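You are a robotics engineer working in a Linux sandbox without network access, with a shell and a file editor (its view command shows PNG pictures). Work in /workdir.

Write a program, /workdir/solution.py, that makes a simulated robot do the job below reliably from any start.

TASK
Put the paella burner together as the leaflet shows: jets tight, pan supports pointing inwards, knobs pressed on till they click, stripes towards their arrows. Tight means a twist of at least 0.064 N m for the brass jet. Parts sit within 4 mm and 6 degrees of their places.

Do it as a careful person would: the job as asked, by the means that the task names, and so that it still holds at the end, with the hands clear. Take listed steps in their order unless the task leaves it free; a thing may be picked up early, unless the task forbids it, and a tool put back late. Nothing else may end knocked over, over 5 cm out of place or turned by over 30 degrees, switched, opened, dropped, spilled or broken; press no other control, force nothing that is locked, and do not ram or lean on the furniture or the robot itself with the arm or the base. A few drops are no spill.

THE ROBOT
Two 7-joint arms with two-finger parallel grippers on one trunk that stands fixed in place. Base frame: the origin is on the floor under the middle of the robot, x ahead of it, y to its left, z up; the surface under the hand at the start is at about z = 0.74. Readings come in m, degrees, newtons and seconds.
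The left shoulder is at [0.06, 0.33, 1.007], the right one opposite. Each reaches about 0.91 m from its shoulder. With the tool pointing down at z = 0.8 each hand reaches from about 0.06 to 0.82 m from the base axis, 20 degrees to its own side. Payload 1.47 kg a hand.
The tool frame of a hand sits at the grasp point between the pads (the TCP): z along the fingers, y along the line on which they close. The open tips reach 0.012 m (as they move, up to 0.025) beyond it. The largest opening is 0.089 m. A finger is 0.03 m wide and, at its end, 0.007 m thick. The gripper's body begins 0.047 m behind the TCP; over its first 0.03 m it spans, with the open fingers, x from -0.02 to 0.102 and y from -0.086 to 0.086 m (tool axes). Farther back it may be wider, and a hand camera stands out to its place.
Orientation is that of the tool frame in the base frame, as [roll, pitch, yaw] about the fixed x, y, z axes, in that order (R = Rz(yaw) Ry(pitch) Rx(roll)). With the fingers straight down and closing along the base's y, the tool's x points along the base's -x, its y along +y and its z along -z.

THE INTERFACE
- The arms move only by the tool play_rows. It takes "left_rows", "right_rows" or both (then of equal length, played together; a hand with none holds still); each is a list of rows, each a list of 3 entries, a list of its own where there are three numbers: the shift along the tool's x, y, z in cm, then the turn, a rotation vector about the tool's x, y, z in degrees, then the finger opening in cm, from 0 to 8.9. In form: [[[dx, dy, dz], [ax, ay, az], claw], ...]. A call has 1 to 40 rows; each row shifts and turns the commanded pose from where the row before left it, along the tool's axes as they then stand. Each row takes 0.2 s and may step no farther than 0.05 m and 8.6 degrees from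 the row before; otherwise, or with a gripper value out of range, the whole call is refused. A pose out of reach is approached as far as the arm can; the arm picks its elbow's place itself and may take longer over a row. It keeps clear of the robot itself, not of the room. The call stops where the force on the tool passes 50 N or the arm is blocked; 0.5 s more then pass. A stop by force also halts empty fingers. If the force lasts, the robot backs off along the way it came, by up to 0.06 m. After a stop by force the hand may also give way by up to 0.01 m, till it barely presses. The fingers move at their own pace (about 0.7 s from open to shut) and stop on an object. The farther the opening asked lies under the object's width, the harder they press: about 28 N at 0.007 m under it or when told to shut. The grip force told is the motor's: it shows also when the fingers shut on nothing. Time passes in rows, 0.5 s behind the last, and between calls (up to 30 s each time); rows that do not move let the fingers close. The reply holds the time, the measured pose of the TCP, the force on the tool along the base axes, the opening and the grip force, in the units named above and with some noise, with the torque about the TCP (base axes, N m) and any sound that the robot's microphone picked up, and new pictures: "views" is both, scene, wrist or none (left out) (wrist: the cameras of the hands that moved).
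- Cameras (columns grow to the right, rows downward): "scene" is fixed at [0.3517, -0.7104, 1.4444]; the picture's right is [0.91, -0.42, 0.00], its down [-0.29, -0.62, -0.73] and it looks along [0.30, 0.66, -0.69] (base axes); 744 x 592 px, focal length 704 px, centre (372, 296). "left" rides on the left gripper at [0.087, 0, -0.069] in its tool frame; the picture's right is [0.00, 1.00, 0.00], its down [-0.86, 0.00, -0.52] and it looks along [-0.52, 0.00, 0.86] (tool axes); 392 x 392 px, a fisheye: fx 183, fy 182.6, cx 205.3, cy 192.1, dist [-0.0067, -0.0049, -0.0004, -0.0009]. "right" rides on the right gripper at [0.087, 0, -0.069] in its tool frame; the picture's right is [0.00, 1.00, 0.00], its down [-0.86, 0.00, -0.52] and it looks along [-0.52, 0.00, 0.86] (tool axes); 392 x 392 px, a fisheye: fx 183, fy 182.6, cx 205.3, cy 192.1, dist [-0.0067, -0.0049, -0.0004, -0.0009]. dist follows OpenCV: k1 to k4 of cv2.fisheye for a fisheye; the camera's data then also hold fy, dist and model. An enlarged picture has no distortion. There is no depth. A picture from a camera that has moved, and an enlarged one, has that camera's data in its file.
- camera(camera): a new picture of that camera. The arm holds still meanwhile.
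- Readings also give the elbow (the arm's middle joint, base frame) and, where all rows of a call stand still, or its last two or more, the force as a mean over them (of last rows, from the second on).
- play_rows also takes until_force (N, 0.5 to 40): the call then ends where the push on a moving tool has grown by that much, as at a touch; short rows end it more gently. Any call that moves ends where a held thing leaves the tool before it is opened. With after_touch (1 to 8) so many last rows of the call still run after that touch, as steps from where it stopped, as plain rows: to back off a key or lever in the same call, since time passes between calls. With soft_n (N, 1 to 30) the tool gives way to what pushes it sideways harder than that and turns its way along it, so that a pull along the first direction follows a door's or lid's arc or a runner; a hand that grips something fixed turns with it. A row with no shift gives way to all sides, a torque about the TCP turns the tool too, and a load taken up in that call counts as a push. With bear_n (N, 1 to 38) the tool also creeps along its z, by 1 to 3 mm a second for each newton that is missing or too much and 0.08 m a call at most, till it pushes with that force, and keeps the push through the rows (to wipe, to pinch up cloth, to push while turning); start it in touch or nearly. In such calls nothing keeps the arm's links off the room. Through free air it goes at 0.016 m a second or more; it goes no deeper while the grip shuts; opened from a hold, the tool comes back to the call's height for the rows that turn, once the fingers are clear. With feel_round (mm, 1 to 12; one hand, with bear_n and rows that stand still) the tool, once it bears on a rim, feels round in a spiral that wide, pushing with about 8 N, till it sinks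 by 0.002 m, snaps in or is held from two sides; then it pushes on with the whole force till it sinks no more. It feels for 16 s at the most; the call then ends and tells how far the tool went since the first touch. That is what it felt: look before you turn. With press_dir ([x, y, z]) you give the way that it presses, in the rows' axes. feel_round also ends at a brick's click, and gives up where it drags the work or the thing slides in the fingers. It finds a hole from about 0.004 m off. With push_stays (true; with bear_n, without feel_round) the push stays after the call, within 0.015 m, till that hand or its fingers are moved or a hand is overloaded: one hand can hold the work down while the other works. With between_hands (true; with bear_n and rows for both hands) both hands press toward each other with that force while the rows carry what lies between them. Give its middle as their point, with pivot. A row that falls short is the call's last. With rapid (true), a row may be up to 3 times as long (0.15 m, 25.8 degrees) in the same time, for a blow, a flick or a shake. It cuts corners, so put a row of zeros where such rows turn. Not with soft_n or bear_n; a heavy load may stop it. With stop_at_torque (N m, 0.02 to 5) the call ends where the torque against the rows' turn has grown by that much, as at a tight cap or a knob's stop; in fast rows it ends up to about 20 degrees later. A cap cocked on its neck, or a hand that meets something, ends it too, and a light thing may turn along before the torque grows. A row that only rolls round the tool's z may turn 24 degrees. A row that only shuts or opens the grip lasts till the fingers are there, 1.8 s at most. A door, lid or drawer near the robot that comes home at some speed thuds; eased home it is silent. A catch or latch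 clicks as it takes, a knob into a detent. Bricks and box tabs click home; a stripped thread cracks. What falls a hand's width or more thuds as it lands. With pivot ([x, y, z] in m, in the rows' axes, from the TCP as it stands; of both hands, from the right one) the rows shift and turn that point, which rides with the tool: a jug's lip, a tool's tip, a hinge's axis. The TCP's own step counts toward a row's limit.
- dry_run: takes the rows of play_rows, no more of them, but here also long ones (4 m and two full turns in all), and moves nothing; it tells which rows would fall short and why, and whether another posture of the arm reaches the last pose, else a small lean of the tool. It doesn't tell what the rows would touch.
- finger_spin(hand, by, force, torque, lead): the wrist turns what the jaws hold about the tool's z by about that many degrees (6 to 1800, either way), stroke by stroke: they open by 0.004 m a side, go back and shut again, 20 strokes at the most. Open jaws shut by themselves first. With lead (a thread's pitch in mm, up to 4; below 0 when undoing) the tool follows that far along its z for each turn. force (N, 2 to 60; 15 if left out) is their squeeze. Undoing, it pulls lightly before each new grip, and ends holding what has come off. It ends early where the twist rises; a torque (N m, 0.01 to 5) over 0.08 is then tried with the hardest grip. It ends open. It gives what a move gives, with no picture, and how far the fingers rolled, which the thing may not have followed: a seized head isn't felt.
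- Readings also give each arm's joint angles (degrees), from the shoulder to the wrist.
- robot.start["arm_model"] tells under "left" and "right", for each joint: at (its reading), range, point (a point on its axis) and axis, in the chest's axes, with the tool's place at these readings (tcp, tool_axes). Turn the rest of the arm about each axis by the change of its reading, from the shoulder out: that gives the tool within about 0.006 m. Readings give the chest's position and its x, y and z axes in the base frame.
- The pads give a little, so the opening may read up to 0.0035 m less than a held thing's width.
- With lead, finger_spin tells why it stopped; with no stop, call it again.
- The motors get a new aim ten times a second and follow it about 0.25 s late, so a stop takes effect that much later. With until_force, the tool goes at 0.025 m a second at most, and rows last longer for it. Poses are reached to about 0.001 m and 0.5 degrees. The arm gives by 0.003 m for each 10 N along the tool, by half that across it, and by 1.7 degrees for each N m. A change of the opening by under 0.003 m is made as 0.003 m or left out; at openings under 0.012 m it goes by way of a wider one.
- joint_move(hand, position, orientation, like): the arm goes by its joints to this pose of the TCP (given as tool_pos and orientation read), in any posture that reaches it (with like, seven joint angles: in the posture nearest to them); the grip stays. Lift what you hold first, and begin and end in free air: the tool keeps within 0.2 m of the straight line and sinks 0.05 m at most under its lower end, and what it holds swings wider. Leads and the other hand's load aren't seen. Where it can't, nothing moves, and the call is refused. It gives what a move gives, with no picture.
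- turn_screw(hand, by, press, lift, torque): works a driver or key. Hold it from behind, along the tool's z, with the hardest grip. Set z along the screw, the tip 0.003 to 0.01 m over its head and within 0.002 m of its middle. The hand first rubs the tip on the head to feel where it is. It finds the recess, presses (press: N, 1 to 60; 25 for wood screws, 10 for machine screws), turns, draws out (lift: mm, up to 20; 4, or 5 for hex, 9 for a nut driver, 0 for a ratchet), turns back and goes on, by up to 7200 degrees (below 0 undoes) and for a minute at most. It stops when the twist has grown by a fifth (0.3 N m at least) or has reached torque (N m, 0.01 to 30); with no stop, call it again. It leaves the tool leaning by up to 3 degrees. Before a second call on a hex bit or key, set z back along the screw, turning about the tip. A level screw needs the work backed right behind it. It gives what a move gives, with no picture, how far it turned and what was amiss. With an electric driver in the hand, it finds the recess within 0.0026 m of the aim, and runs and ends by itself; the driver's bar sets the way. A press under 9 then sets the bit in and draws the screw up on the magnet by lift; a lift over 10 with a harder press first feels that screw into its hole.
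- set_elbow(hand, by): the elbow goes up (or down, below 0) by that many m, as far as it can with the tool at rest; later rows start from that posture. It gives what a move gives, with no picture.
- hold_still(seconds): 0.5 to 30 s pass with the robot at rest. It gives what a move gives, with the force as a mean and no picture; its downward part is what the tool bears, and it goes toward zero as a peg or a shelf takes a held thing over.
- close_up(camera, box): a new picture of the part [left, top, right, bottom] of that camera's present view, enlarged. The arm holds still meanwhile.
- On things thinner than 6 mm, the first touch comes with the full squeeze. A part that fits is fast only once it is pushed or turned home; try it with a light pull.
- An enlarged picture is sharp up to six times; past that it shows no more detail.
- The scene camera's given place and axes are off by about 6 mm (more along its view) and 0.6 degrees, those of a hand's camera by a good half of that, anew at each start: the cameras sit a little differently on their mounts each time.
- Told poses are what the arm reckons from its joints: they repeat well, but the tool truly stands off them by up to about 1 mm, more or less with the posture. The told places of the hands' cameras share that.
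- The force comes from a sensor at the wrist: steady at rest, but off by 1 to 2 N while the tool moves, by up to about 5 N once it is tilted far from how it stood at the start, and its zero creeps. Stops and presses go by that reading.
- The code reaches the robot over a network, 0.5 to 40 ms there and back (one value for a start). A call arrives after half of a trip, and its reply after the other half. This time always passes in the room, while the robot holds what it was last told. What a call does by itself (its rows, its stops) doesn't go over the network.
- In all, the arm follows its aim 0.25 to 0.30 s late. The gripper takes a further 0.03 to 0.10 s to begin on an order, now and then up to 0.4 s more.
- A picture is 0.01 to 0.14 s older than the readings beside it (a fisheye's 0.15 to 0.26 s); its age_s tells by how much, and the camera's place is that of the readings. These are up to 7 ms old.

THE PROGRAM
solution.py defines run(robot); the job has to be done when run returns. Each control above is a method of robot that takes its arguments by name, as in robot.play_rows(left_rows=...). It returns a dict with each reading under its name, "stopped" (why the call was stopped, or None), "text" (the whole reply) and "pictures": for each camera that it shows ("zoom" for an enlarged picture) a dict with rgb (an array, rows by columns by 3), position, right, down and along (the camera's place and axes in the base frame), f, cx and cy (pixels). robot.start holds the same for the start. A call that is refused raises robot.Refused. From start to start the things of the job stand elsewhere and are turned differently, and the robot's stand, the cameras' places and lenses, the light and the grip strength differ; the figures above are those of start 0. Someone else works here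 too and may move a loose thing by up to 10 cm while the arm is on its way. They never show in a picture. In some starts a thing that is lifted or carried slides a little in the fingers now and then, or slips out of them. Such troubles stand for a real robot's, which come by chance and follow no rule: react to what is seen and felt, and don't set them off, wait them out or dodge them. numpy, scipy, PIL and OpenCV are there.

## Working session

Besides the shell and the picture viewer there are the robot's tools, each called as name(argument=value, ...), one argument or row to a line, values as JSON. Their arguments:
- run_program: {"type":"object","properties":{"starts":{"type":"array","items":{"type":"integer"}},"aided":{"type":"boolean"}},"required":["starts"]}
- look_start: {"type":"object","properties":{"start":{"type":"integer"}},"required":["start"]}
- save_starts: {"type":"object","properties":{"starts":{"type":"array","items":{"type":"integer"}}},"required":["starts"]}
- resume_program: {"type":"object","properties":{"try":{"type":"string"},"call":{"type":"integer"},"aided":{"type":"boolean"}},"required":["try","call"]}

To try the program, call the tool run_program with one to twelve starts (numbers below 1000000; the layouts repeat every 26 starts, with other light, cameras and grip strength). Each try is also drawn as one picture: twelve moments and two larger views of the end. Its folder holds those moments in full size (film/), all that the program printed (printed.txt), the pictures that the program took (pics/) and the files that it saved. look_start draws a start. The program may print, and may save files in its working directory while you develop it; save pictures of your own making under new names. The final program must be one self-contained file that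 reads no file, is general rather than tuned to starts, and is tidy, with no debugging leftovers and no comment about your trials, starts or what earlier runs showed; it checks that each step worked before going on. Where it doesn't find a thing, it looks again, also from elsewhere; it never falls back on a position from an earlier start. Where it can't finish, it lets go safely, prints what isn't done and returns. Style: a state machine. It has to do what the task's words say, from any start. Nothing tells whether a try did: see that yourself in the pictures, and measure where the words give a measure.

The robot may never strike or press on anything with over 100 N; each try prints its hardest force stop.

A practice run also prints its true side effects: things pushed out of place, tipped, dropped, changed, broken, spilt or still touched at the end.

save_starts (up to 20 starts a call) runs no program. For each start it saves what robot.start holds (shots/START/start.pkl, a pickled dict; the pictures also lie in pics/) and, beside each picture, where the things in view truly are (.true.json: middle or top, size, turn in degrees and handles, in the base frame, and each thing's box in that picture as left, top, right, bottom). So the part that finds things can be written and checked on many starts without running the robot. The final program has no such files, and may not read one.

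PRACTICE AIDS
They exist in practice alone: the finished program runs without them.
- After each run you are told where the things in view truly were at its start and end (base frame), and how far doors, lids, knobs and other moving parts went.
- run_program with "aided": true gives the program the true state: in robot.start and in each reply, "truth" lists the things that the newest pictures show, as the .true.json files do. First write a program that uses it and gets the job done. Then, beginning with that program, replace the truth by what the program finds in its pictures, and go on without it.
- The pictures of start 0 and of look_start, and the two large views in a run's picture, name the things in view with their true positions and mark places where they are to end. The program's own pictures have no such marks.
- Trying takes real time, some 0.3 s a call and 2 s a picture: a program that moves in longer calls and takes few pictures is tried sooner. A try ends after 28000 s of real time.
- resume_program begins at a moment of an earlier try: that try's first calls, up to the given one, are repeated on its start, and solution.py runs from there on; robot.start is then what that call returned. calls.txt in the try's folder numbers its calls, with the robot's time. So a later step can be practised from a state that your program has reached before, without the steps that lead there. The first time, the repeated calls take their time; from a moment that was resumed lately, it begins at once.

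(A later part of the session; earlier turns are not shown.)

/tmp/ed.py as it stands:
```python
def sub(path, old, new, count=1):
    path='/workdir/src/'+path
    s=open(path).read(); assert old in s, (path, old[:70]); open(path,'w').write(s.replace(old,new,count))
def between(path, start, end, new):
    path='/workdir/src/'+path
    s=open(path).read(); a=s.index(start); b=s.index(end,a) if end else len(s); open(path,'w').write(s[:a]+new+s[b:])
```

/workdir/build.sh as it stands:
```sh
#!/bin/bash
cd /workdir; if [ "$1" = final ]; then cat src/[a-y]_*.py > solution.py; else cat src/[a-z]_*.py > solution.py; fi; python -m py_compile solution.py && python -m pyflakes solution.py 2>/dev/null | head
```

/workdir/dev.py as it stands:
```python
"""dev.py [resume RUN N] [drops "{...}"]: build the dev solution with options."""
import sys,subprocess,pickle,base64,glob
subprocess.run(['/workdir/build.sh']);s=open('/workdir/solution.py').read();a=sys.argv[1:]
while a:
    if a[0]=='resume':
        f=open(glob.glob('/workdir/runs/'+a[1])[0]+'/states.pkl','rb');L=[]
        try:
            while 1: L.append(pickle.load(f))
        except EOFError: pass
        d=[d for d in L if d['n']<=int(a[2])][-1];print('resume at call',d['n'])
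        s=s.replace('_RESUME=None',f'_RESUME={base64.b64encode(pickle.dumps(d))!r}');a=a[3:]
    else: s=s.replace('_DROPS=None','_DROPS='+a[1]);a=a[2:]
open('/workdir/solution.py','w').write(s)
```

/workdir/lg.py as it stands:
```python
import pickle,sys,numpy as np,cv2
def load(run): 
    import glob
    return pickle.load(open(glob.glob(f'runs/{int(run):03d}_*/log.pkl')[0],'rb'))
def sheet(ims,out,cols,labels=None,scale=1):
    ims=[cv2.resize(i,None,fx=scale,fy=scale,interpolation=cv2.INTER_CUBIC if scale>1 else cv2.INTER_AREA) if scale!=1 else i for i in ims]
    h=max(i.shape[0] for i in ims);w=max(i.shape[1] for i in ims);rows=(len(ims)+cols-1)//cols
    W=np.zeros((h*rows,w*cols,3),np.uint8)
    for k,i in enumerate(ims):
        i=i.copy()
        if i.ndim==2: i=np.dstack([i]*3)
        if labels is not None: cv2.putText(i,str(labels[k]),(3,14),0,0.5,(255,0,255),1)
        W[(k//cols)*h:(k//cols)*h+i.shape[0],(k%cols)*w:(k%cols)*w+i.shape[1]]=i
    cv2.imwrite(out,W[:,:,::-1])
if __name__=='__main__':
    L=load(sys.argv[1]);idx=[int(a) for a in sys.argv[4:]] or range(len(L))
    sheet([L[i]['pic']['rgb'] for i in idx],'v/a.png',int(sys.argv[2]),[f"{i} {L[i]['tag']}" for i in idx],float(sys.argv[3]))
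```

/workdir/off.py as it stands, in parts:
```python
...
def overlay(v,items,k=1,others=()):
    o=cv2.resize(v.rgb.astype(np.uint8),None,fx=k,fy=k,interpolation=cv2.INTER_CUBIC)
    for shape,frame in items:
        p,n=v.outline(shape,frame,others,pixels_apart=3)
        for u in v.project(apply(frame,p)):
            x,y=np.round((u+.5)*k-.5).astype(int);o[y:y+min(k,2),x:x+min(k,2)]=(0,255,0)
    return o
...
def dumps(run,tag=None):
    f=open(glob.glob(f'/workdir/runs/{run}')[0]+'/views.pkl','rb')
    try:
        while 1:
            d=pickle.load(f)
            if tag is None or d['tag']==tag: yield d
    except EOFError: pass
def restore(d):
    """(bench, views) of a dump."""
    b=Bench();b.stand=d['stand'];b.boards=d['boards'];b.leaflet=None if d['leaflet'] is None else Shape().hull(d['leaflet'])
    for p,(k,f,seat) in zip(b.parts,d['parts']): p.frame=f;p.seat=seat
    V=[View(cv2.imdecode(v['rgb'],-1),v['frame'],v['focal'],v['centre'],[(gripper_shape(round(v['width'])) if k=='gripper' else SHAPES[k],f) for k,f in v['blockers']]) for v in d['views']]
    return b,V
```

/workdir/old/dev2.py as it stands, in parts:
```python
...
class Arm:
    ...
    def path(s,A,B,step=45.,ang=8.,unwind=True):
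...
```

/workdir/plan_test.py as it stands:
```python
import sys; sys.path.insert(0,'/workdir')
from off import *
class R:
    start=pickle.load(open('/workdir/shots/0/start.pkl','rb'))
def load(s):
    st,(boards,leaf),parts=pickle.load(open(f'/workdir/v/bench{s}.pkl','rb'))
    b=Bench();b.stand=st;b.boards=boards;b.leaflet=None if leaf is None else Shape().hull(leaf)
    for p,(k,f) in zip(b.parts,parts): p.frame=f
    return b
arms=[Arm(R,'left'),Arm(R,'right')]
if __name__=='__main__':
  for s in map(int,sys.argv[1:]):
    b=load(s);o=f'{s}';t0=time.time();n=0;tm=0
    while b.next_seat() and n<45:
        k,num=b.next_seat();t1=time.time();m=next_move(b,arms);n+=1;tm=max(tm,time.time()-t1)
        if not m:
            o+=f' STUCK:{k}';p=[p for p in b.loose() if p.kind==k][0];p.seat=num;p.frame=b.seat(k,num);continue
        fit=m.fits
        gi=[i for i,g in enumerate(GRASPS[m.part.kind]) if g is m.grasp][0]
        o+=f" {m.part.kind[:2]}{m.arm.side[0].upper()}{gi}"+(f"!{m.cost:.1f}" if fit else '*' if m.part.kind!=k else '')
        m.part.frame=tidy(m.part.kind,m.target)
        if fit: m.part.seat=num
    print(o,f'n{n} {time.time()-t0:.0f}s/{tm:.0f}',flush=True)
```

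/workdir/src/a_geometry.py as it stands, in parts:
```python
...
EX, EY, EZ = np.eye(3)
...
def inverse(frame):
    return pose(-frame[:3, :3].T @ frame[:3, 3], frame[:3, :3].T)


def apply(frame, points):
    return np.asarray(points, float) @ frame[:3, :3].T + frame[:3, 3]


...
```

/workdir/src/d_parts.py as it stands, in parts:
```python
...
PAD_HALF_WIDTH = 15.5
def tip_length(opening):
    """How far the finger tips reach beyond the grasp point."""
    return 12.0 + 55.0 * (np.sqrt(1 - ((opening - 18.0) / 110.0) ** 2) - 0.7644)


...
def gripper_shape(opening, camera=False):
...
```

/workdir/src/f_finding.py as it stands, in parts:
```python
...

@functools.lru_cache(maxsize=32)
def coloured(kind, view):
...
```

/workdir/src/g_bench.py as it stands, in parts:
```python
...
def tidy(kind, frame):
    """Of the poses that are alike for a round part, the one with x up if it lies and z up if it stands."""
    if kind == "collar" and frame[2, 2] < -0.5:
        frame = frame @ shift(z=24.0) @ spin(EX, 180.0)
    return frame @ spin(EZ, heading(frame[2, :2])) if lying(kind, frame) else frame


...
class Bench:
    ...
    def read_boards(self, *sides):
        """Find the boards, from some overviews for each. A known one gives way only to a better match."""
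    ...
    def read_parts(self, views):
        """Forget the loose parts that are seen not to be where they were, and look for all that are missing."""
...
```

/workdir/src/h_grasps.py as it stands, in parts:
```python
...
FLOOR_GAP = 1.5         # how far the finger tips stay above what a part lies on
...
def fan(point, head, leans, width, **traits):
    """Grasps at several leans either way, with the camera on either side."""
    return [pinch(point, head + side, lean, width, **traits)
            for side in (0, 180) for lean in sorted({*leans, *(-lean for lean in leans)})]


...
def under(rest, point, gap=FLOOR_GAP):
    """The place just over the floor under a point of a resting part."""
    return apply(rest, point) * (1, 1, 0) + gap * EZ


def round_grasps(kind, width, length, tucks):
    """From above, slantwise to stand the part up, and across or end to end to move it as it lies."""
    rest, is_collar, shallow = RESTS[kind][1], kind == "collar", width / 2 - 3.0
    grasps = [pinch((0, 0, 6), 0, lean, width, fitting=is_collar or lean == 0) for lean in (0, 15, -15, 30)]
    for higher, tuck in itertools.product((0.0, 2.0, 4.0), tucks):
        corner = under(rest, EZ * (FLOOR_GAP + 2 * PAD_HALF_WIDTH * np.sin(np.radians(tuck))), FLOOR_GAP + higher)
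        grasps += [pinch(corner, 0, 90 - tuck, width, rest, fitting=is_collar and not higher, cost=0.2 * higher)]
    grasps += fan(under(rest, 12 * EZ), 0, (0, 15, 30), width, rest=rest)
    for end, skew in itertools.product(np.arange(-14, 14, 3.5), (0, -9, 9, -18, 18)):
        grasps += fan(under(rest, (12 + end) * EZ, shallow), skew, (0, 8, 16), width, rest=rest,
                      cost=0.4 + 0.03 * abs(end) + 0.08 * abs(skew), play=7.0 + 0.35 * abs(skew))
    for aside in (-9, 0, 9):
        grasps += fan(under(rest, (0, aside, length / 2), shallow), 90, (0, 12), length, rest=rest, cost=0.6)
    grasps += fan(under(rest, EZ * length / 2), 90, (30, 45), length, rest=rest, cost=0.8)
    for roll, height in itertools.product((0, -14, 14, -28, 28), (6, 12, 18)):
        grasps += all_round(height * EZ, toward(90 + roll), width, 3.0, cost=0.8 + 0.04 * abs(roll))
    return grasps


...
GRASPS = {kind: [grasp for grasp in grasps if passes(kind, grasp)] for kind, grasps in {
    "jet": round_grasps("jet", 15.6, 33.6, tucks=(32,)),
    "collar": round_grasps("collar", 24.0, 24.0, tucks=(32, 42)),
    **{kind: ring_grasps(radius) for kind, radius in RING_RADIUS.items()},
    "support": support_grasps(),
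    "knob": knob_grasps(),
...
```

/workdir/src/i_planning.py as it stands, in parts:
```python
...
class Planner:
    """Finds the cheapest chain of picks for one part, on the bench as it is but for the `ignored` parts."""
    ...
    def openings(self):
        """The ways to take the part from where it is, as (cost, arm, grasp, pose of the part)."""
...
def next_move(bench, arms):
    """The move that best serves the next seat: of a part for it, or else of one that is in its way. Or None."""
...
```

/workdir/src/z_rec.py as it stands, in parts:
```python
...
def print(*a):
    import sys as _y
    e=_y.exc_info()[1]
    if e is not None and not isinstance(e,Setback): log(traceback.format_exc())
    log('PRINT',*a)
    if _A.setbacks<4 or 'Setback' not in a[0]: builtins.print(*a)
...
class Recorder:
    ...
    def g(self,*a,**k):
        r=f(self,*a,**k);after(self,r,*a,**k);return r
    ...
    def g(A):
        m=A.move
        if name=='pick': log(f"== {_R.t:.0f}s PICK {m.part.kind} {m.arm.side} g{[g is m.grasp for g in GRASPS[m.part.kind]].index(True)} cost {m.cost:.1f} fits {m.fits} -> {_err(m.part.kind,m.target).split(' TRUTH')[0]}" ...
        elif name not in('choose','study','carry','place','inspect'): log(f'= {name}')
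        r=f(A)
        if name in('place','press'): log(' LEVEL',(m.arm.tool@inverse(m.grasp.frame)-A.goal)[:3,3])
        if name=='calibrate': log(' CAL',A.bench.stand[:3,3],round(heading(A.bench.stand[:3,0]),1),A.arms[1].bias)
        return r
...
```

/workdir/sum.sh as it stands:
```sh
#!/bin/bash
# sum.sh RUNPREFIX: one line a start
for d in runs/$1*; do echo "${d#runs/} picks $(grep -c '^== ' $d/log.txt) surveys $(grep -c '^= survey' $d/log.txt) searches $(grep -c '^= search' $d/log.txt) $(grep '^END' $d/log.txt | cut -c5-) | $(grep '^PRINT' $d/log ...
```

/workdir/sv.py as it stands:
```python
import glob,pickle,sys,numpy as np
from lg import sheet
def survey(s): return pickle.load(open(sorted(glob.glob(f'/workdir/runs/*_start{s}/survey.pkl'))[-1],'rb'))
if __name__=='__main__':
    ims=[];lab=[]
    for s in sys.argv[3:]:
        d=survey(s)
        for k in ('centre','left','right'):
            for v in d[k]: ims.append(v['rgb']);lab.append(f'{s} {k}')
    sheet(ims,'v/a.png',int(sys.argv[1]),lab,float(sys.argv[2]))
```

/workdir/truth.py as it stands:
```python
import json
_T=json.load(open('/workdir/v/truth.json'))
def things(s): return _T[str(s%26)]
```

```bash
cd /workdir; ./sum.sh 024; tail -5 runs/024_start10/log.txt | cut -c1-200; ls runs/024_start10 runs/024_start19 2>&1 | tr '\n' ' '; cat runs/024_start10/printed.txt | tail -5; free -m; df -h /workdir | tail -1; cat /sys/fs/cgroup/memory.events /sys/fs/cgroup/memory.peak /sys/fs/cgroup/memory.max 2>/dev/null | tr '\n' ' '; du -sh runs
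```

```text
024_start10 picks 1 surveys 1 searches 0  | 
024_start11 picks 16 surveys 1 searches 1 1375s sim, 2484s real, cpu 190, calls 559 | 1 fingers did not close on the collar. 1 The burner is put together. 
024_start12 picks 18 surveys 1 searches 0 1486s sim, 2535s real, cpu 188, calls 586 | 1 The burner is put together. 
024_start13 picks 16 surveys 1 searches 0 1395s sim, 2569s real, cpu 195, calls 540 | 1 The burner is put together. 
024_start14 picks 6 surveys 1 searches 1  | 1 fingers did not close on the jet. 
024_start15 picks 19 surveys 1 searches 1 1583s sim, 2616s real, cpu 185, calls 626 | 1 part slipped out of the right hand. 1 The burner is put together. 
024_start18 picks 18 surveys 1 searches 1 1581s sim, 2718s real, cpu 193, calls 624 | 1 part slipped out of the left hand. 1 The burner is put together. 
024_start19 picks 5 surveys 1 searches 0  | 
024_start20 picks 5 surveys 1 searches 0  | 
024_start23 picks 15 surveys 1 searches 0 1324s sim, 2401s real, cpu 180, calls 525 | 1 The burner is put together. 
024_start24 picks 7 surveys 1 searches 1  | 1 fingers did not close on the jet. 1 hand met something on its way to the jet. 1 fingers did not close on the jet. 1 part slipped out of the right hand. 
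024_start8 picks 17 surveys 1 searches 1 1398s sim, 2438s real, cpu 181, calls 581 | 1 fingers did not close on the collar. 1 The burner is put together. 
 #89 170s r play14 until=3.0 [556.6 -112.2 787.4] q [-4 46 24 87 7 72 47] w15.9 f [0.1 0.1 -0.3] 
 #90 171s r play2  [557.1 -113. 787.2] q [-4 46 24 87 7 71 46] w15.9 f [0.1 0. -0.1] 
 #91 173s r play13 until=3.0 [557.4 -111.8 780.8] q [-4 46 24 87 7 71 46] w15.9 f [0.1 0.2 0.] stopped in row 8 (right hand): TOUCH; 
 #92 174s r play1  [557.4 -111.8 780.8] q [-4 46 24 87 7 71 46] w24.4 f [0.1 0.4 -0.2] 
 LEVEL [-0.2 0.8 -0.2]
runs/024_start10: calls.pkl calls.txt film film.png log.txt pics printed.txt solution.py states.pkl views.pkl  runs/024_start19: calls.pkl log.txt pics printed.txt solution.py states.pkl views.pkl                total        used        free      shared  buff/cache   available
Mem:            3984         304        3755          13          97        3680
Swap:              0           0           0
/dev/vda        252G  4.3G   77G   6% /
2.8G	runs
```

```bash
cd /workdir; dmesg 2>/dev/null | grep -i -E "oom|killed" | tail -8 | cut -c1-220; for s in 14 19 20 24; do tail -1 runs/024_start$s/log.txt | cut -c1-110; ls -l --time-style=full-iso runs/024_start$s/log.txt | cut -d' ' -f7; done; ls -l --time-style=full-iso runs/024_start10/log.txt| cut -d' ' -f7; cat > /tmp/m1.py <<'EOF'
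import resource,sys,time
sys.path.insert(0,'/workdir')
rss=lambda:resource.getrusage(resource.RUSAGE_SELF).ru_maxrss//1024
t0=time.time()
from plan_test import *
print('import',rss(),round(time.time()-t0,1))
b=load(10);t0=time.time();m=next_move(b,arms);print('plan',rss(),round(time.time()-t0,1))
m.part.frame=tidy(m.part.kind,m.target);t0=time.time();m=next_move(b,arms);print('plan',rss(),round(time.time()-t0,1))
EOF
python /tmp/m1.py; cat > /tmp/m2.py <<'EOF'
import resource,sys,time
sys.path.insert(0,'/workdir')
rss=lambda:resource.getrusage(resource.RUSAGE_SELF).ru_maxrss//1024
from off import *
d=next(dumps('024_start10','parts'));b,V=restore(d);print('views',rss())
for p in b.parts: p.frame=None
t0=time.time();b.read_boards(V[:2],V[-2:]);print('boards',rss(),round(time.time()-t0,1))
t0=time.time();b.read_parts(V);print('parts',rss(),round(time.time()-t0,1))
EOF
python /tmp/m2.py
```

```text
 #216 596s l play10 until=9.0 [540.2 479.8 817.5] q [-79 43 70 117 -50 57 27] w15.7 f [-0.5 0.2 -0.2] 
03:49:35.335530972
 #200 590s l fing0 by=1800 lead=1.0 torqu=0.12 [552.8 124.9 788.3] q [-17 35 43 112 -32 46 -107] w24.3 f [-0.5
03:42:54.631511815
 STUDY collar [527.1 394.4 762.] t0 h-0 TRUTH d[-0.1 0.6 -0.] t0 y-147.0 moved [-0. -0.6 0.] like 0.99
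03:42:55.175511841
 #209 574s r play7  [474.5 -225.4 1001.1] q [-3 -19 17 133 3 54 12] w88.0 f [0. 0.6 -0.2] 
03:42:51.755511678
03:27:43.511468258
import 93 1.4
plan 161 1.9
plan 161 1.0
views 211
boards 213 1.6
parts 284 18.5
```

```bash
cd /workdir; sed -i 's/@functools.lru_cache(maxsize=32)/@functools.lru_cache(maxsize=6)/' src/f_finding.py; grep -E "^=|STUDY|PARTS|HOLD|LEVEL|PRINT| play1 " runs/024_start24/log.txt | sed -E 's/ nominal:.*TRUTH/ T/; s/agree/a/; s/ q \[[^]]*\]//' | cut -c1-150 | tail -n +4; python -c "
from off import *
for t in true_things(24):
    if 'jet' in t['name'] or 'knob' in t['name'] or 'support' in t['name']: print(t['name'],np.array(t['centre'])*1000,t.get('yaw'),t.get('tilt'),end='; ')
"
```

```text
 PARTS je[605 -191 758] je[566 -194 758] co[413 397 752] co[485 383 762] sm[636 430 758] la[634 430 759] su[632 -175 802] su[631 -294 802] su[702 -176
 STUDY jet [563.3 -193. 757.8] t90 h-8 TRUTH d[0.7 -1. 0.2] t90 y-7.0 moved [-0.1 0.4 0.] like 0.84
== 111s PICK jet right g14 cost 2.7 fits False -> [540.8 -155.1 757.8] t90 h120
 #85 133s r play1  [558.1 -192.2 777.3] w16.0 f [0. 0.4 0.2] 
 HOLD d [0.2 -0.1 0.6] r [0. -0.1 -0.] a [0.75, 140.0] T d[0. -1.1 -0.9] t90 y-177.0
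 #95 156s r play1  [542.8 -159.9 777.5] w24.8 f [-0.1 0.3 0.3] 
 LEVEL [-0.1 -0.4 1.1]
 STUDY jet [539.2 -156.5 757.8] t90 h119 TRUTH d[0.8 -0.5 0.2] t90 y-151.0 moved [-1.3 -1.2 -0.4] like 0.93
== 190s PICK jet left g4 cost 1.6 fits False -> [564.2 310.7 767.] t0 h-38
 #110 216s l play1  [532.1 -143.9 777.8] w16.0 f [-0.7 -0.7 0.3] 
 HOLD d [-0.3 0.1 -0.] r [-0. -0.8 -0.] a [0.82, 131.0] T d[-1. 0.5 -0.3] t2 y-49.0
 #120 237s l play1  [580.2 298.2 781.9] w24.8 f [0. 0. 0.1] 
 LEVEL [0.5 -0.4 0.8]
 STUDY jet [563.2 310.8 767.] t0 h0 TRUTH d[0.8 0.2 -0.] t0 y-48.0 moved [-1.1 0.3 -0.9] like 0.92
== 252s PICK jet left g0 cost 0.0 fits True -> [584.7 79.2 777.] t0 h-18
 #133 273s l play1  [563.2 310.1 781.3] w16.0 f [0.2 -0.2 0.1] 
 HOLD d [-0.3 0.2 -0.1] r [-0. -0.4 0.] a [0.67, 135.0] T d[0.4 0.2 -0.2] t0 y-67.0
 #144 294s l play1  [584.4 78.8 794.5] w24.8 f [-0.1 0.1 0.4] 
 LEVEL [0.2 -0.3 3.6]
= tighten
 STUDY jet [604.3 -188.3 757.8] t90 h-36 TRUTH d[0.7 -0.7 0.2] t90 y53.0 moved [0.9 1.5 -0.] like 0.91
== 398s PICK jet right g17 cost 3.8 fits False -> [495.5 -198.8 757.8] t90 h120
 #160 434s r play1  [588.9 -174.3 789.4] w0.0 f [-0.4 0.3 1.] stopped in row 1 (right hand): the held thing left the tool; the commanded pose is now t
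PRINT Setback: the fingers did not close on the jet.
= recover
 #161 435s r play1  [588.7 -174.3 788.2] w22.9 f [-0.3 0.3 0.5] 
 STUDY jet [605.7 -188.4 757.8] t90 h-51 TRUTH d[0.3 -0.6 0.2] t90 y39.0 moved [1.4 -0.1 0.] like 0.9
== 452s PICK jet right g38 cost 4.9 fits False -> [495.5 -198.8 757.8] t90 h120
PRINT Setback: the hand met something on its way to the jet.
= recover
 STUDY jet [605.7 -188.4 757.8] t90 h-50 TRUTH d[0.3 -0.6 0.2] t90 y39.0 moved [0. -0. -0.] like 0.91
== 492s PICK jet right g37 cost 4.9 fits False -> [495.5 -198.8 757.8] t90 h120
 #185 516s r play1  [593.2 -172.9 786.2] w11.2 f [-0.9 0.5 4.9] 
PRINT Setback: the fingers did not close on the jet.
= recover
 #188 520s r play1  [593.2 -172.8 789.2] w25.9 f [-0.3 0.4 -0.1] 
 STUDY jet [608.2 -189.6 757.8] t90 h-47 TRUTH d[0.8 -1.4 0.2] t90 y-136.0 moved [2.5 -1.2 0.] like 0.92
== 536s PICK jet right g108 cost 5.6 fits False -> [495.5 -198.8 757.8] t90 h120
 #200 561s r play1  [595.4 -178.8 783.9] w14.4 f [-4.3 -1.2 4.8] 
PRINT Setback: the part slipped out of the right hand.
= recover
= search
pan support [ 703. -169.  788.] -91.0 1; pan support [ 633. -168.  788.] -91.0 1; pan support [ 702. -289.  788.] -91.0 1; pan support [ 632. -288.  788.] -91.0 1; brass jet [ 604. -190.  758.] -35.0 90; gas knob [ 431. -218.  762.] -62.0 0; brass jet [ 564. -194.  758.] -7.0 90; gas knob [ 584. -272.  762.] -168.0 0; support board [ 588. -222.  760.] -91.0 0; 
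```

```bash
cd /workdir; grep -A7 "== 398s" runs/024_start24/log.txt | tail -7 | sed -E 's/ q \[[^]]*\]//' | cut -c1-130; cat > /tmp/g1.py <<'EOF'
import sys; sys.path.insert(0,'/workdir')
from plan_test import *
D=[d for d in dumps('024_start24','study')]
out=[]
for d,gi in ((D[3],17),(D[5],37)):
    b,V=restore(d);f=d['result'];p=b.parts[d['part']];p.frame=f;g=GRASPS['jet'][gi]
    T=f@g.frame;print(gi,'tool',T[:3,3],'z',T[:3,2].round(2).tolist(),'y',T[:3,1].round(2).tolist(),'in part',g.frame[:3,3],g.cost,g.play)
    out+=[overlay(v,[(p.shape,f),(gripper_shape(g.opening),T)]) for v in V]
from PIL import Image
Image.fromarray(np.hstack([cv2.resize(o,(392,392)) for o in out])).save('v/a.png')
b,V=restore(D[3]);p=b.parts[D[3]['part']];p.frame=D[3]['result']
for w in Planner(b,arms,p).openings()[:8]: print(round(w[0],2),w[1].side,[g is w[2] for g in GRASPS['jet']].index(True),w[2].width,w[2].frame[:3,3],(w[3]@w[2].frame)[:3,2].round(2).tolist())
EOF
python /tmp/g1.py
```

```text
 #156 421s r play33  [587.6 -176.6 883.5] w22.0 f [-0.1 0.3 0.2] 
 #157 424s r play10 until=3.0 [587.7 -176.7 847.1] w22.0 f [-0.1 0.5 0.3] 
 #158 427s r play10 until=3.0 [587.8 -176.8 810.1] w22.0 f [-0.2 0.3 0.4] 
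 #159 432s r play21 until=3.0 [587.8 -176.7 783.] w22.0 f [-0.4 0.5 0.2] 
 #160 434s r play1  [588.9 -174.3 789.4] w0.0 f [-0.4 0.3 1.] stopped in row 1 (right hand): the held thing left the tool; the com
PRINT Setback: the fingers did not close on the jet.
= recover
17 tool [ 588.2 -176.6  783. ] z [0.22, -0.16, -0.96] y [0.59, 0.81, 0.0] in part [25.3  0.  -2.9] 0.8200000000000001 7.0
37 tool [ 592.8 -173.2  783. ] z [0.21, -0.18, -0.96] y [0.66, 0.75, -0.0] in part [25.3  0.1 -2.9] 1.54 10.15
0.67 left 26 15.6 [25.3 -0.  -2.9] [0.22, -0.16, -0.96]
0.69 right 26 15.6 [25.3 -0.  -2.9] [0.22, -0.16, -0.96]
0.8 right 17 15.6 [25.3  0.  -2.9] [0.22, -0.16, -0.96]
0.84 right 46 15.6 [25.3  0.1 -2.9] [0.25, -0.13, -0.96]
0.84 left 46 15.6 [25.3  0.1 -2.9] [0.25, -0.13, -0.96]
0.99 right 96 15.6 [25.3  0.1  0.6] [0.25, -0.13, -0.96]
0.99 right 45 15.6 [23.9  0.1 -2.4] [0.12, -0.06, -0.99]
1.0 left 96 15.6 [25.3  0.1  0.6] [0.25, -0.13, -0.96]
```

View /workdir/v/a.png

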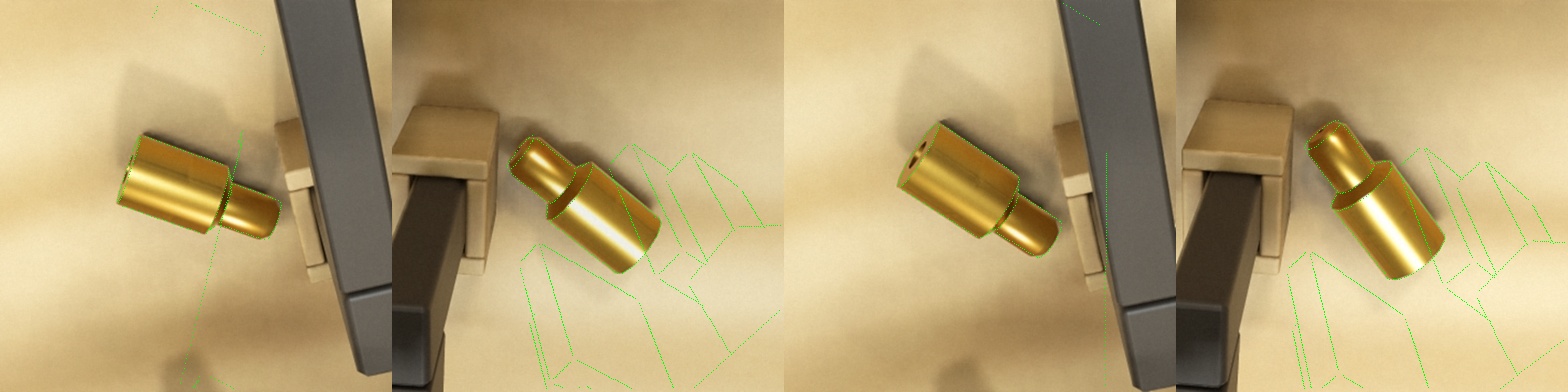

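```bash
cd /workdir; cat > /tmp/e5.py <<'EOF'
import sys; sys.path.insert(0,'/tmp')
from ed import *
sub('h_grasps.py','''    for end, skew in itertools.product(np.arange(-14, 14, 3.5), (0, -9, 9, -18, 18)):
        grasps += fan(under(rest, (12 + end) * EZ, shallow), skew, (0, 8, 16), width, rest=rest,
                      cost=0.4 + 0.03 * abs(end) + 0.08 * abs(skew), play=7.0 + 0.35 * abs(skew))
''','''    for end, skew, lean in itertools.product(np.arange(-17.5, 14, 3.5), (0, -9, 9, -18, 18), (0, 8, 16)):
        point = under(rest, (12 + end) * EZ, max(shallow - 0.3 * lean, FLOOR_GAP))
        grasps += filter(round_the_middle, fan(point, skew, [lean], width, rest=rest, play=7.0 + 0.35 * abs(skew),
                                               cost=0.4 + 0.03 * abs(end) + 0.08 * abs(skew)))
''')
sub('h_grasps.py','''def round_grasps(''','''def round_the_middle(grasp):
    """Whether the pads reach well past the axis of a round part, along enough of its length."""
    x, _, z = apply(inverse(grasp.frame), np.outer(np.arange(0.5, 20.0), EZ)).T
    return np.sum((np.abs(x) < PAD_HALF_WIDTH) & (z < tip_length(grasp.width) - 2.8)) >= 6


def round_grasps(''')
EOF
python /tmp/e5.py; sed -i 's/^D=/print({k:len(v) for k,v in GRASPS.items()})\nD=/' /tmp/g1.py; python /tmp/g1.py | grep -v tool; for s in 8 11 14; do grep -A4 "PRINT Setback" runs/024_start$s/log.txt | grep -v "#" | head -0;  grep -A12 "PRINT Setback" runs/024_start$s/log.txt | grep STUDY | head -1 | cut -c1-140; done
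```

```text
{'jet': 1127, 'collar': 1168, 'small ring': 90, 'large ring': 94, 'support': 335, 'knob': 202}
1.07 right 445 15.6 [21.2  0.   0.3] [0.21, -0.15, -0.97]
1.08 left 445 15.6 [21.2  0.   0.3] [0.21, -0.15, -0.97]
1.19 right 446 15.6 [21.2  0.   0.3] [0.21, -0.15, -0.97]
1.28 right 160 15.6 [22.   0.3  4.1] [0.26, -0.09, -0.96]
1.32 right 731 15.6 [21.3  5.3  6. ] [0.14, 0.2, -0.97]
1.34 right 92 15.6 [21.5  0.1  1.1] [0.12, -0.06, -0.99]
1.34 left 160 15.6 [22.   0.3  4.1] [0.26, -0.09, -0.96]
1.54 right 157 15.6 [22.   0.3  4.1] [0.26, -0.09, -0.96]
 STUDY collar [471.3 480.3 815.3] t34 h-103 TRUTH d[15.7 -69.3 -53.3] t0 y62.0 moved [16.8 12.2 53.3] like 0.0
 STUDY collar [550.2 244.6 762.] t90 h84 TRUTH d[41.8 -65.6 -0.] t0 y-180.0 moved [-12. -14.4 -0.] like 0.0
 STUDY jet [739.9 -204.4 783.] t31 h-109 TRUTH d[-27.9 72.4 -25.] t90 y-7.0 moved [53.5 8.1 25.2] like 0.06
```

```bash
cd /workdir; python dev.py
rm -rf runs/0[01]*/pics runs/02[0-3]*/pics
```

```text
(no output)
```

run_program(
  starts=[10,19,20,24,14,21,3],
  aided=true,
)

```text
start 10: the program ran to its end; ended at 1317 s after 573 calls; force stops 0; side effects: none; picture: runs/025_start10/film.png
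truly, at the start (base frame, m): burner stand middle [0.686, 0.121, 0.768], turned -90.0 degrees; air collar middle [0.503, 0.538, 0.751], turned 67.0 degrees; large burner ring middle [0.736, 0.451, 0.759], turned -161.0 degrees; air collar middle [0.537, 0.464, 0.762], turned -50.0 degrees; small burner ring middle [0.75, 0.459, 0.759], turned -105.0 degrees; pan support middle [0.791, -0.127, 0.788], turned -93.0 degrees; pan support middle [0.721, -0.123, 0.788], turned -93.0 degrees; pan support middle [0.784, -0.247, 0.788], turned -93.0 degrees; pan support middle [0.714, -0.243, 0.788], turned -93.0 degrees; brass jet middle [0.601, -0.182, 0.758], turned -68.0 degrees; gas knob middle [0.686, -0.131, 0.762], turned -8.0 degrees; brass jet middle [0.646, -0.132, 0.758], turned 22.0 degrees; gas knob middle [0.651, -0.238, 0.762], turned -133.0 degrees
truly, at the end (base frame, m): burner stand middle [0.686, 0.121, 0.768], turned -90.0 degrees; air collar middle [0.618, 0.121, 0.772], turned -7.0 degrees; large burner ring middle [0.709, 0.122, 0.793], turned -90.0 degrees; air collar middle [0.665, 0.121, 0.772], turned -82.0 degrees; small burner ring middle [0.711, 0.122, 0.793], turned -88.0 degrees; pan support middle [0.644, 0.056, 0.797], turned -135.0 degrees; pan support middle [0.644, 0.186, 0.797], turned 135.0 degrees; pan support middle [0.774, 0.057, 0.797], turned -45.0 degrees; pan support middle [0.774, 0.187, 0.797], turned 45.0 degrees; brass jet middle [0.664, 0.121, 0.777], turned 3.0 degrees; gas knob middle [0.556, 0.089, 0.79], turned -90.0 degrees; brass jet middle [0.617, 0.121, 0.777], turned 11.0 degrees; gas knob middle [0.556, 0.153, 0.79], turned -90.0 degrees; ring board middle [0.685, 0.433, 0.745], turned -95.0 degrees;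 support board middle [0.672, -0.174, 0.76], turned -93.0 degrees
The burner is put together.

start 19: the program ran to its end; ended at 1234 s after 550 calls; force stops 0; side effects: none; picture: runs/025_start19/film.png
truly, at the start (base frame, m): burner stand middle [0.622, 0.123, 0.768], turned -91.0 degrees; air collar middle [0.466, 0.569, 0.762], turned 122.0 degrees; large burner ring middle [0.639, 0.45, 0.759], turned 169.0 degrees; air collar middle [0.412, 0.476, 0.751], turned -93.0 degrees; small burner ring middle [0.645, 0.464, 0.759], turned -86.0 degrees; pan support middle [0.694, -0.124, 0.788], turned -90.0 degrees; pan support middle [0.624, -0.124, 0.788], turned -90.0 degrees; pan support middle [0.695, -0.244, 0.788], turned -90.0 degrees; pan support middle [0.625, -0.244, 0.788], turned -90.0 degrees; brass jet middle [0.528, -0.221, 0.758], turned -30.0 degrees; gas knob middle [0.464, -0.12, 0.762], turned -55.0 degrees; brass jet middle [0.559, -0.171, 0.758], turned -96.0 degrees; gas knob middle [0.536, -0.128, 0.762], turned 39.0 degrees; ring board middle [0.603, 0.461, 0.745], turned -86.0 degrees
truly, at the end (base frame, m): burner stand middle [0.622, 0.123, 0.768], turned -91.0 degrees; air collar middle [0.599, 0.123, 0.772], turned 75.0 degrees; large burner ring middle [0.645, 0.122, 0.793], turned -91.0 degrees; air collar middle [0.552, 0.124, 0.772], turned -113.0 degrees; small burner ring middle [0.645, 0.121, 0.793], turned -92.0 degrees; pan support middle [0.581, 0.189, 0.797], turned 134.0 degrees; pan support middle [0.711, 0.186, 0.797], turned 44.0 degrees; pan support middle [0.708, 0.056, 0.797], turned -46.0 degrees; pan support middle [0.578, 0.059, 0.797], turned -136.0 degrees; brass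 jet middle [0.553, 0.124, 0.777], turned -40.0 degrees; gas knob middle [0.492, 0.158, 0.79], turned -91.0 degrees; brass jet middle [0.6, 0.123, 0.777], turned 54.0 degrees; gas knob middle [0.491, 0.094, 0.79], turned -91.0 degrees; ring board middle [0.603, 0.461, 0.745], turned -86.0 degrees; support board middle [0.579, -0.179, 0.76], turned -90.0 degrees
The burner is put together.

start 20: the program ran to its end; ended at 1352 s after 589 calls; force stops 0; side effects: none; picture: runs/025_start20/film.png
truly, at the start (base frame, m): burner stand middle [0.711, 0.074, 0.768], turned -91.0 degrees; air collar middle [0.527, 0.395, 0.762], turned -147.0 degrees; large burner ring middle [0.724, 0.367, 0.759], turned 3.0 degrees; air collar middle [0.516, 0.535, 0.751], turned -178.0 degrees; small burner ring middle [0.71, 0.381, 0.759], turned -86.0 degrees; pan support middle [0.774, -0.168, 0.788], turned -89.0 degrees; pan support middle [0.704, -0.17, 0.788], turned -89.0 degrees; pan support middle [0.777, -0.288, 0.788], turned -89.0 degrees; pan support middle [0.707, -0.29, 0.788], turned -89.0 degrees; brass jet middle [0.523, -0.179, 0.758], turned -17.0 degrees; gas knob middle [0.642, -0.286, 0.762], turned 167.0 degrees; brass jet middle [0.563, -0.234, 0.758], turned 104.0 degrees; gas knob middle [0.575, -0.276, 0.762], turned -84.0 degrees; support board middle [0.66, -0.226, 0.76], turned -89.0 degrees; ring board middle [0.667, 0.378, 0.745], turned -86.0 degrees
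truly, at the end (base frame, m): burner stand middle [0.711, 0.074, 0.768], turned -91.0 degrees; air collar middle [0.69, 0.074, 0.772], turned -158.0 degrees; large burner ring middle [0.734, 0.074, 0.793], turned -91.0 degrees; air collar middle [0.642, 0.075, 0.772], turned -148.0 degrees; small burner ring middle [0.735, 0.073, 0.793], turned -91.0 degrees; pan support middle [0.668, 0.01, 0.797], turned -136.0 degrees; pan support middle [0.669, 0.139, 0.797], turned 134.0 degrees; pan support middle [0.799, 0.009, 0.797], turned -46.0 degrees; pan support middle [0.799, 0.138, 0.797], turned 44.0 degrees; brass jet middle [0.642, 0.075, 0.777], turned -65.0 degrees; gas knob middle [0.581, 0.043, 0.79], turned -91.0 degrees; brass jet middle [0.689, 0.074, 0.777], turned 14.0 degrees; gas knob middle [0.581, 0.107, 0.79], turned -90.0 degrees; ring board middle [0.667, 0.378, 0.745], turned -86.0 degrees; support board middle [0.66, -0.224, 0.76], turned -89.0 degrees
The burner is put together.

start 24: the program ran to its end; ended at 1422 s after 717 calls; force stops 0; side effects: none; picture: runs/025_start24/film.png
truly, at the start (base frame, m): burner stand middle [0.607, 0.077, 0.768], turned -94.0 degrees; air collar middle [0.485, 0.383, 0.762], turned -10.0 degrees; large burner ring middle [0.639, 0.43, 0.759], turned -83.0 degrees; air collar middle [0.414, 0.397, 0.751], turned 98.0 degrees; small burner ring middle [0.639, 0.43, 0.759], turned -83.0 degrees; pan support middle [0.703, -0.169, 0.788], turned -91.0 degrees; pan support middle [0.633, -0.168, 0.788], turned -91.0 degrees; pan support middle [0.702, -0.289, 0.788], turned -91.0 degrees; pan support middle [0.632, -0.288, 0.788], turned -91.0 degrees; brass jet middle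 [0.604, -0.19, 0.758], turned -35.0 degrees; gas knob middle [0.431, -0.218, 0.762], turned -62.0 degrees; brass jet middle [0.564, -0.194, 0.758], turned -7.0 degrees; gas knob middle [0.584, -0.272, 0.762], turned -168.0 degrees; support board middle [0.588, -0.222, 0.76], turned -91.0 degrees
truly, at the end (base frame, m): burner stand middle [0.607, 0.077, 0.768], turned -94.0 degrees; air collar middle [0.586, 0.078, 0.772], turned -59.0 degrees; large burner ring middle [0.63, 0.075, 0.793], turned -94.0 degrees; air collar middle [0.537, 0.081, 0.772], turned 20.0 degrees; small burner ring middle [0.631, 0.075, 0.793], turned -94.0 degrees; pan support middle [0.57, 0.145, 0.797], turned 131.0 degrees; pan support middle [0.633, -0.155, 0.772], turned -91.0 degrees; pan support middle [0.691, 0.007, 0.797], turned -49.0 degrees; pan support middle [0.699, 0.137, 0.797], turned 41.0 degrees; brass jet middle [0.538, 0.082, 0.777], turned -80.0 degrees; gas knob middle [0.43, -0.218, 0.762], turned -62.0 degrees; brass jet middle [0.585, 0.079, 0.777], turned -56.0 degrees; gas knob middle [0.584, -0.272, 0.762], turned -168.0 degrees; ring board middle [0.597, 0.425, 0.745], turned -83.0 degrees; support board middle [0.587, -0.222, 0.76], turned -91.0 degrees
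Setback: the support does not go down to its place.
Not fitted: 1 x support, 2 x knob.

start 14: the program ran to its end; ended at 1313 s after 591 calls; force stops 0; side effects: none; picture: runs/025_start14/film.png
truly, at the start (base frame, m): burner stand middle [0.657, 0.128, 0.768], turned -92.0 degrees; air collar middle [0.595, 0.414, 0.762], turned -155.0 degrees; large burner ring middle [0.785, 0.577, 0.756], turned 152.0 degrees; air collar middle [0.57, 0.56, 0.762], turned -73.0 degrees; small burner ring middle [0.765, 0.396, 0.759], turned 153.0 degrees; pan support middle [0.807, -0.153, 0.788], turned -88.0 degrees; pan support middle [0.738, -0.156, 0.788], turned -88.0 degrees; pan support middle [0.812, -0.273, 0.788], turned -88.0 degrees; pan support middle [0.742, -0.276, 0.788], turned -88.0 degrees; brass jet middle [0.684, -0.213, 0.758], turned 98.0 degrees; gas knob middle [0.577, -0.156, 0.762], turned -53.0 degrees; brass jet middle [0.63, -0.206, 0.758], turned -121.0 degrees; gas knob middle [0.569, -0.229, 0.762], turned -58.0 degrees; ring board middle [0.672, 0.446, 0.745], turned -95.0 degrees
truly, at the end (base frame, m): burner stand middle [0.657, 0.128, 0.768], turned -92.0 degrees; air collar middle [0.589, 0.13, 0.772], turned 173.0 degrees; large burner ring middle [0.681, 0.126, 0.793], turned -93.0 degrees; air collar middle [0.636, 0.128, 0.772], turned -121.0 degrees; small burner ring middle [0.682, 0.127, 0.793], turned -92.0 degrees; pan support middle [0.613, 0.065, 0.797], turned -137.0 degrees; pan support middle [0.618, 0.195, 0.797], turned 133.0 degrees; pan support middle [0.742, 0.059, 0.797], turned -47.0 degrees; pan support middle [0.748, 0.189, 0.797], turned 43.0 degrees; brass jet middle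 [0.588, 0.131, 0.777], turned 19.0 degrees; gas knob middle [0.529, 0.165, 0.79], turned -92.0 degrees; brass jet middle [0.635, 0.129, 0.777], turned 2.0 degrees; gas knob middle [0.526, 0.101, 0.79], turned -92.0 degrees; ring board middle [0.672, 0.446, 0.745], turned -95.0 degrees; support board middle [0.695, -0.212, 0.76], turned -88.0 degrees
The burner is put together.

start 21: the program ran to its end; ended at 1778 s after 821 calls; force stops 0; side effects: none; picture: runs/025_start21/film.png
truly, at the start (base frame, m): burner stand middle [0.645, 0.073, 0.768], turned -92.0 degrees; air collar middle [0.516, 0.51, 0.751], turned 96.0 degrees; large burner ring middle [0.735, 0.378, 0.759], turned -178.0 degrees; air collar middle [0.543, 0.372, 0.762], turned -39.0 degrees; small burner ring middle [0.74, 0.396, 0.759], turned -94.0 degrees; pan support middle [0.771, -0.175, 0.788], turned -77.0 degrees; pan support middle [0.703, -0.191, 0.788], turned -77.0 degrees; pan support middle [0.798, -0.292, 0.788], turned -77.0 degrees; pan support middle [0.729, -0.308, 0.788], turned -77.0 degrees; brass jet middle [0.745, -0.179, 0.758], turned -163.0 degrees; gas knob middle [0.535, -0.271, 0.762], turned -15.0 degrees; brass jet middle [0.826, -0.252, 0.758], turned -127.0 degrees; gas knob middle [0.618, -0.275, 0.762], turned -136.0 degrees; support board middle [0.671, -0.254, 0.76], turned -77.0 degrees
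truly, at the end (base frame, m): burner stand middle [0.645, 0.073, 0.768], turned -92.0 degrees; air collar middle [0.576, 0.076, 0.772], turned -144.0 degrees; large burner ring middle [0.669, 0.072, 0.793], turned -92.0 degrees; air collar middle [0.624, 0.074, 0.772], turned -70.0 degrees; small burner ring middle [0.67, 0.071, 0.793], turned -93.0 degrees; pan support middle [0.6, 0.01, 0.797], turned -137.0 degrees; pan support middle [0.735, 0.135, 0.797], turned 43.0 degrees; pan support middle [0.73, 0.004, 0.797], turned -47.0 degrees; pan support middle [0.606, 0.14, 0.797], turned 133.0 degrees; gas knob middle [0.514, 0.046, 0.79], turned -92.0 degrees; gas knob middle [0.516, 0.11, 0.79], turned -92.0 degrees; ring board middle [0.698, 0.399, 0.745], turned -94.0 degrees; support board middle [0.671, -0.254, 0.76], turned -77.0 degrees
Setback: the fingers did not close on the jet.
Setback: the fingers did not close on the jet.
Setback: the part slipped out of the left hand.
Setback: the support is not seen to sit in its seat.
The burner is put together.

start 3: the program ran to its end; ended at 1142 s after 515 calls; force stops 0; side effects: none; picture: runs/025_start3/film.png
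truly, at the start (base frame, m): burner stand middle [0.613, 0.122, 0.768], turned -89.0 degrees; air collar middle [0.446, 0.56, 0.762], turned -142.0 degrees; large burner ring middle [0.611, 0.428, 0.759], turned -18.0 degrees; air collar middle [0.427, 0.385, 0.762], turned 34.0 degrees; small burner ring middle [0.658, 0.487, 0.777], turned -61.0 degrees; pan support middle [0.691, -0.123, 0.788], turned -91.0 degrees; pan support middle [0.621, -0.122, 0.788], turned -91.0 degrees; pan support middle [0.688, -0.243, 0.788], turned -91.0 degrees; pan support middle [0.618, -0.242, 0.788], turned -91.0 degrees; brass jet middle [0.439, -0.221, 0.758], turned 28.0 degrees; gas knob middle [0.563, -0.185, 0.762], turned -97.0 degrees; brass jet middle [0.424, -0.177, 0.758], turned -163.0 degrees; gas knob middle [0.525, -0.238, 0.762], turned -174.0 degrees; support board middle [0.575, -0.176, 0.76], turned -91.0 degrees; ring board middle [0.57, 0.441, 0.745], turned -84.0 degrees
truly, at the end (base frame, m): burner stand middle [0.613, 0.122, 0.768], turned -89.0 degrees; air collar middle [0.592, 0.121, 0.772], turned -141.0 degrees; large burner ring middle [0.636, 0.121, 0.793], turned -90.0 degrees; air collar middle [0.545, 0.12, 0.772], turned 7.0 degrees; small burner ring middle [0.637, 0.122, 0.793], turned -89.0 degrees; pan support middle [0.569, 0.186, 0.797], turned 136.0 degrees; pan support middle [0.7, 0.188, 0.797], turned 46.0 degrees; pan support middle [0.702, 0.058, 0.797], turned -44.0 degrees; pan support middle [0.572, 0.056, 0.797], turned -134.0 degrees; brass jet middle [0.544, 0.12, 0.777], turned 22.0 degrees; gas knob middle [0.482, 0.151, 0.79], turned -89.0 degrees; brass jet middle [0.591, 0.121, 0.777], turned 7.0 degrees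; gas knob middle [0.483, 0.087, 0.79], turned -89.0 degrees; ring board middle [0.57, 0.441, 0.745], turned -84.0 degrees; support board middle [0.575, -0.175, 0.76], turned -91.0 degrees
The burner is put together.
```

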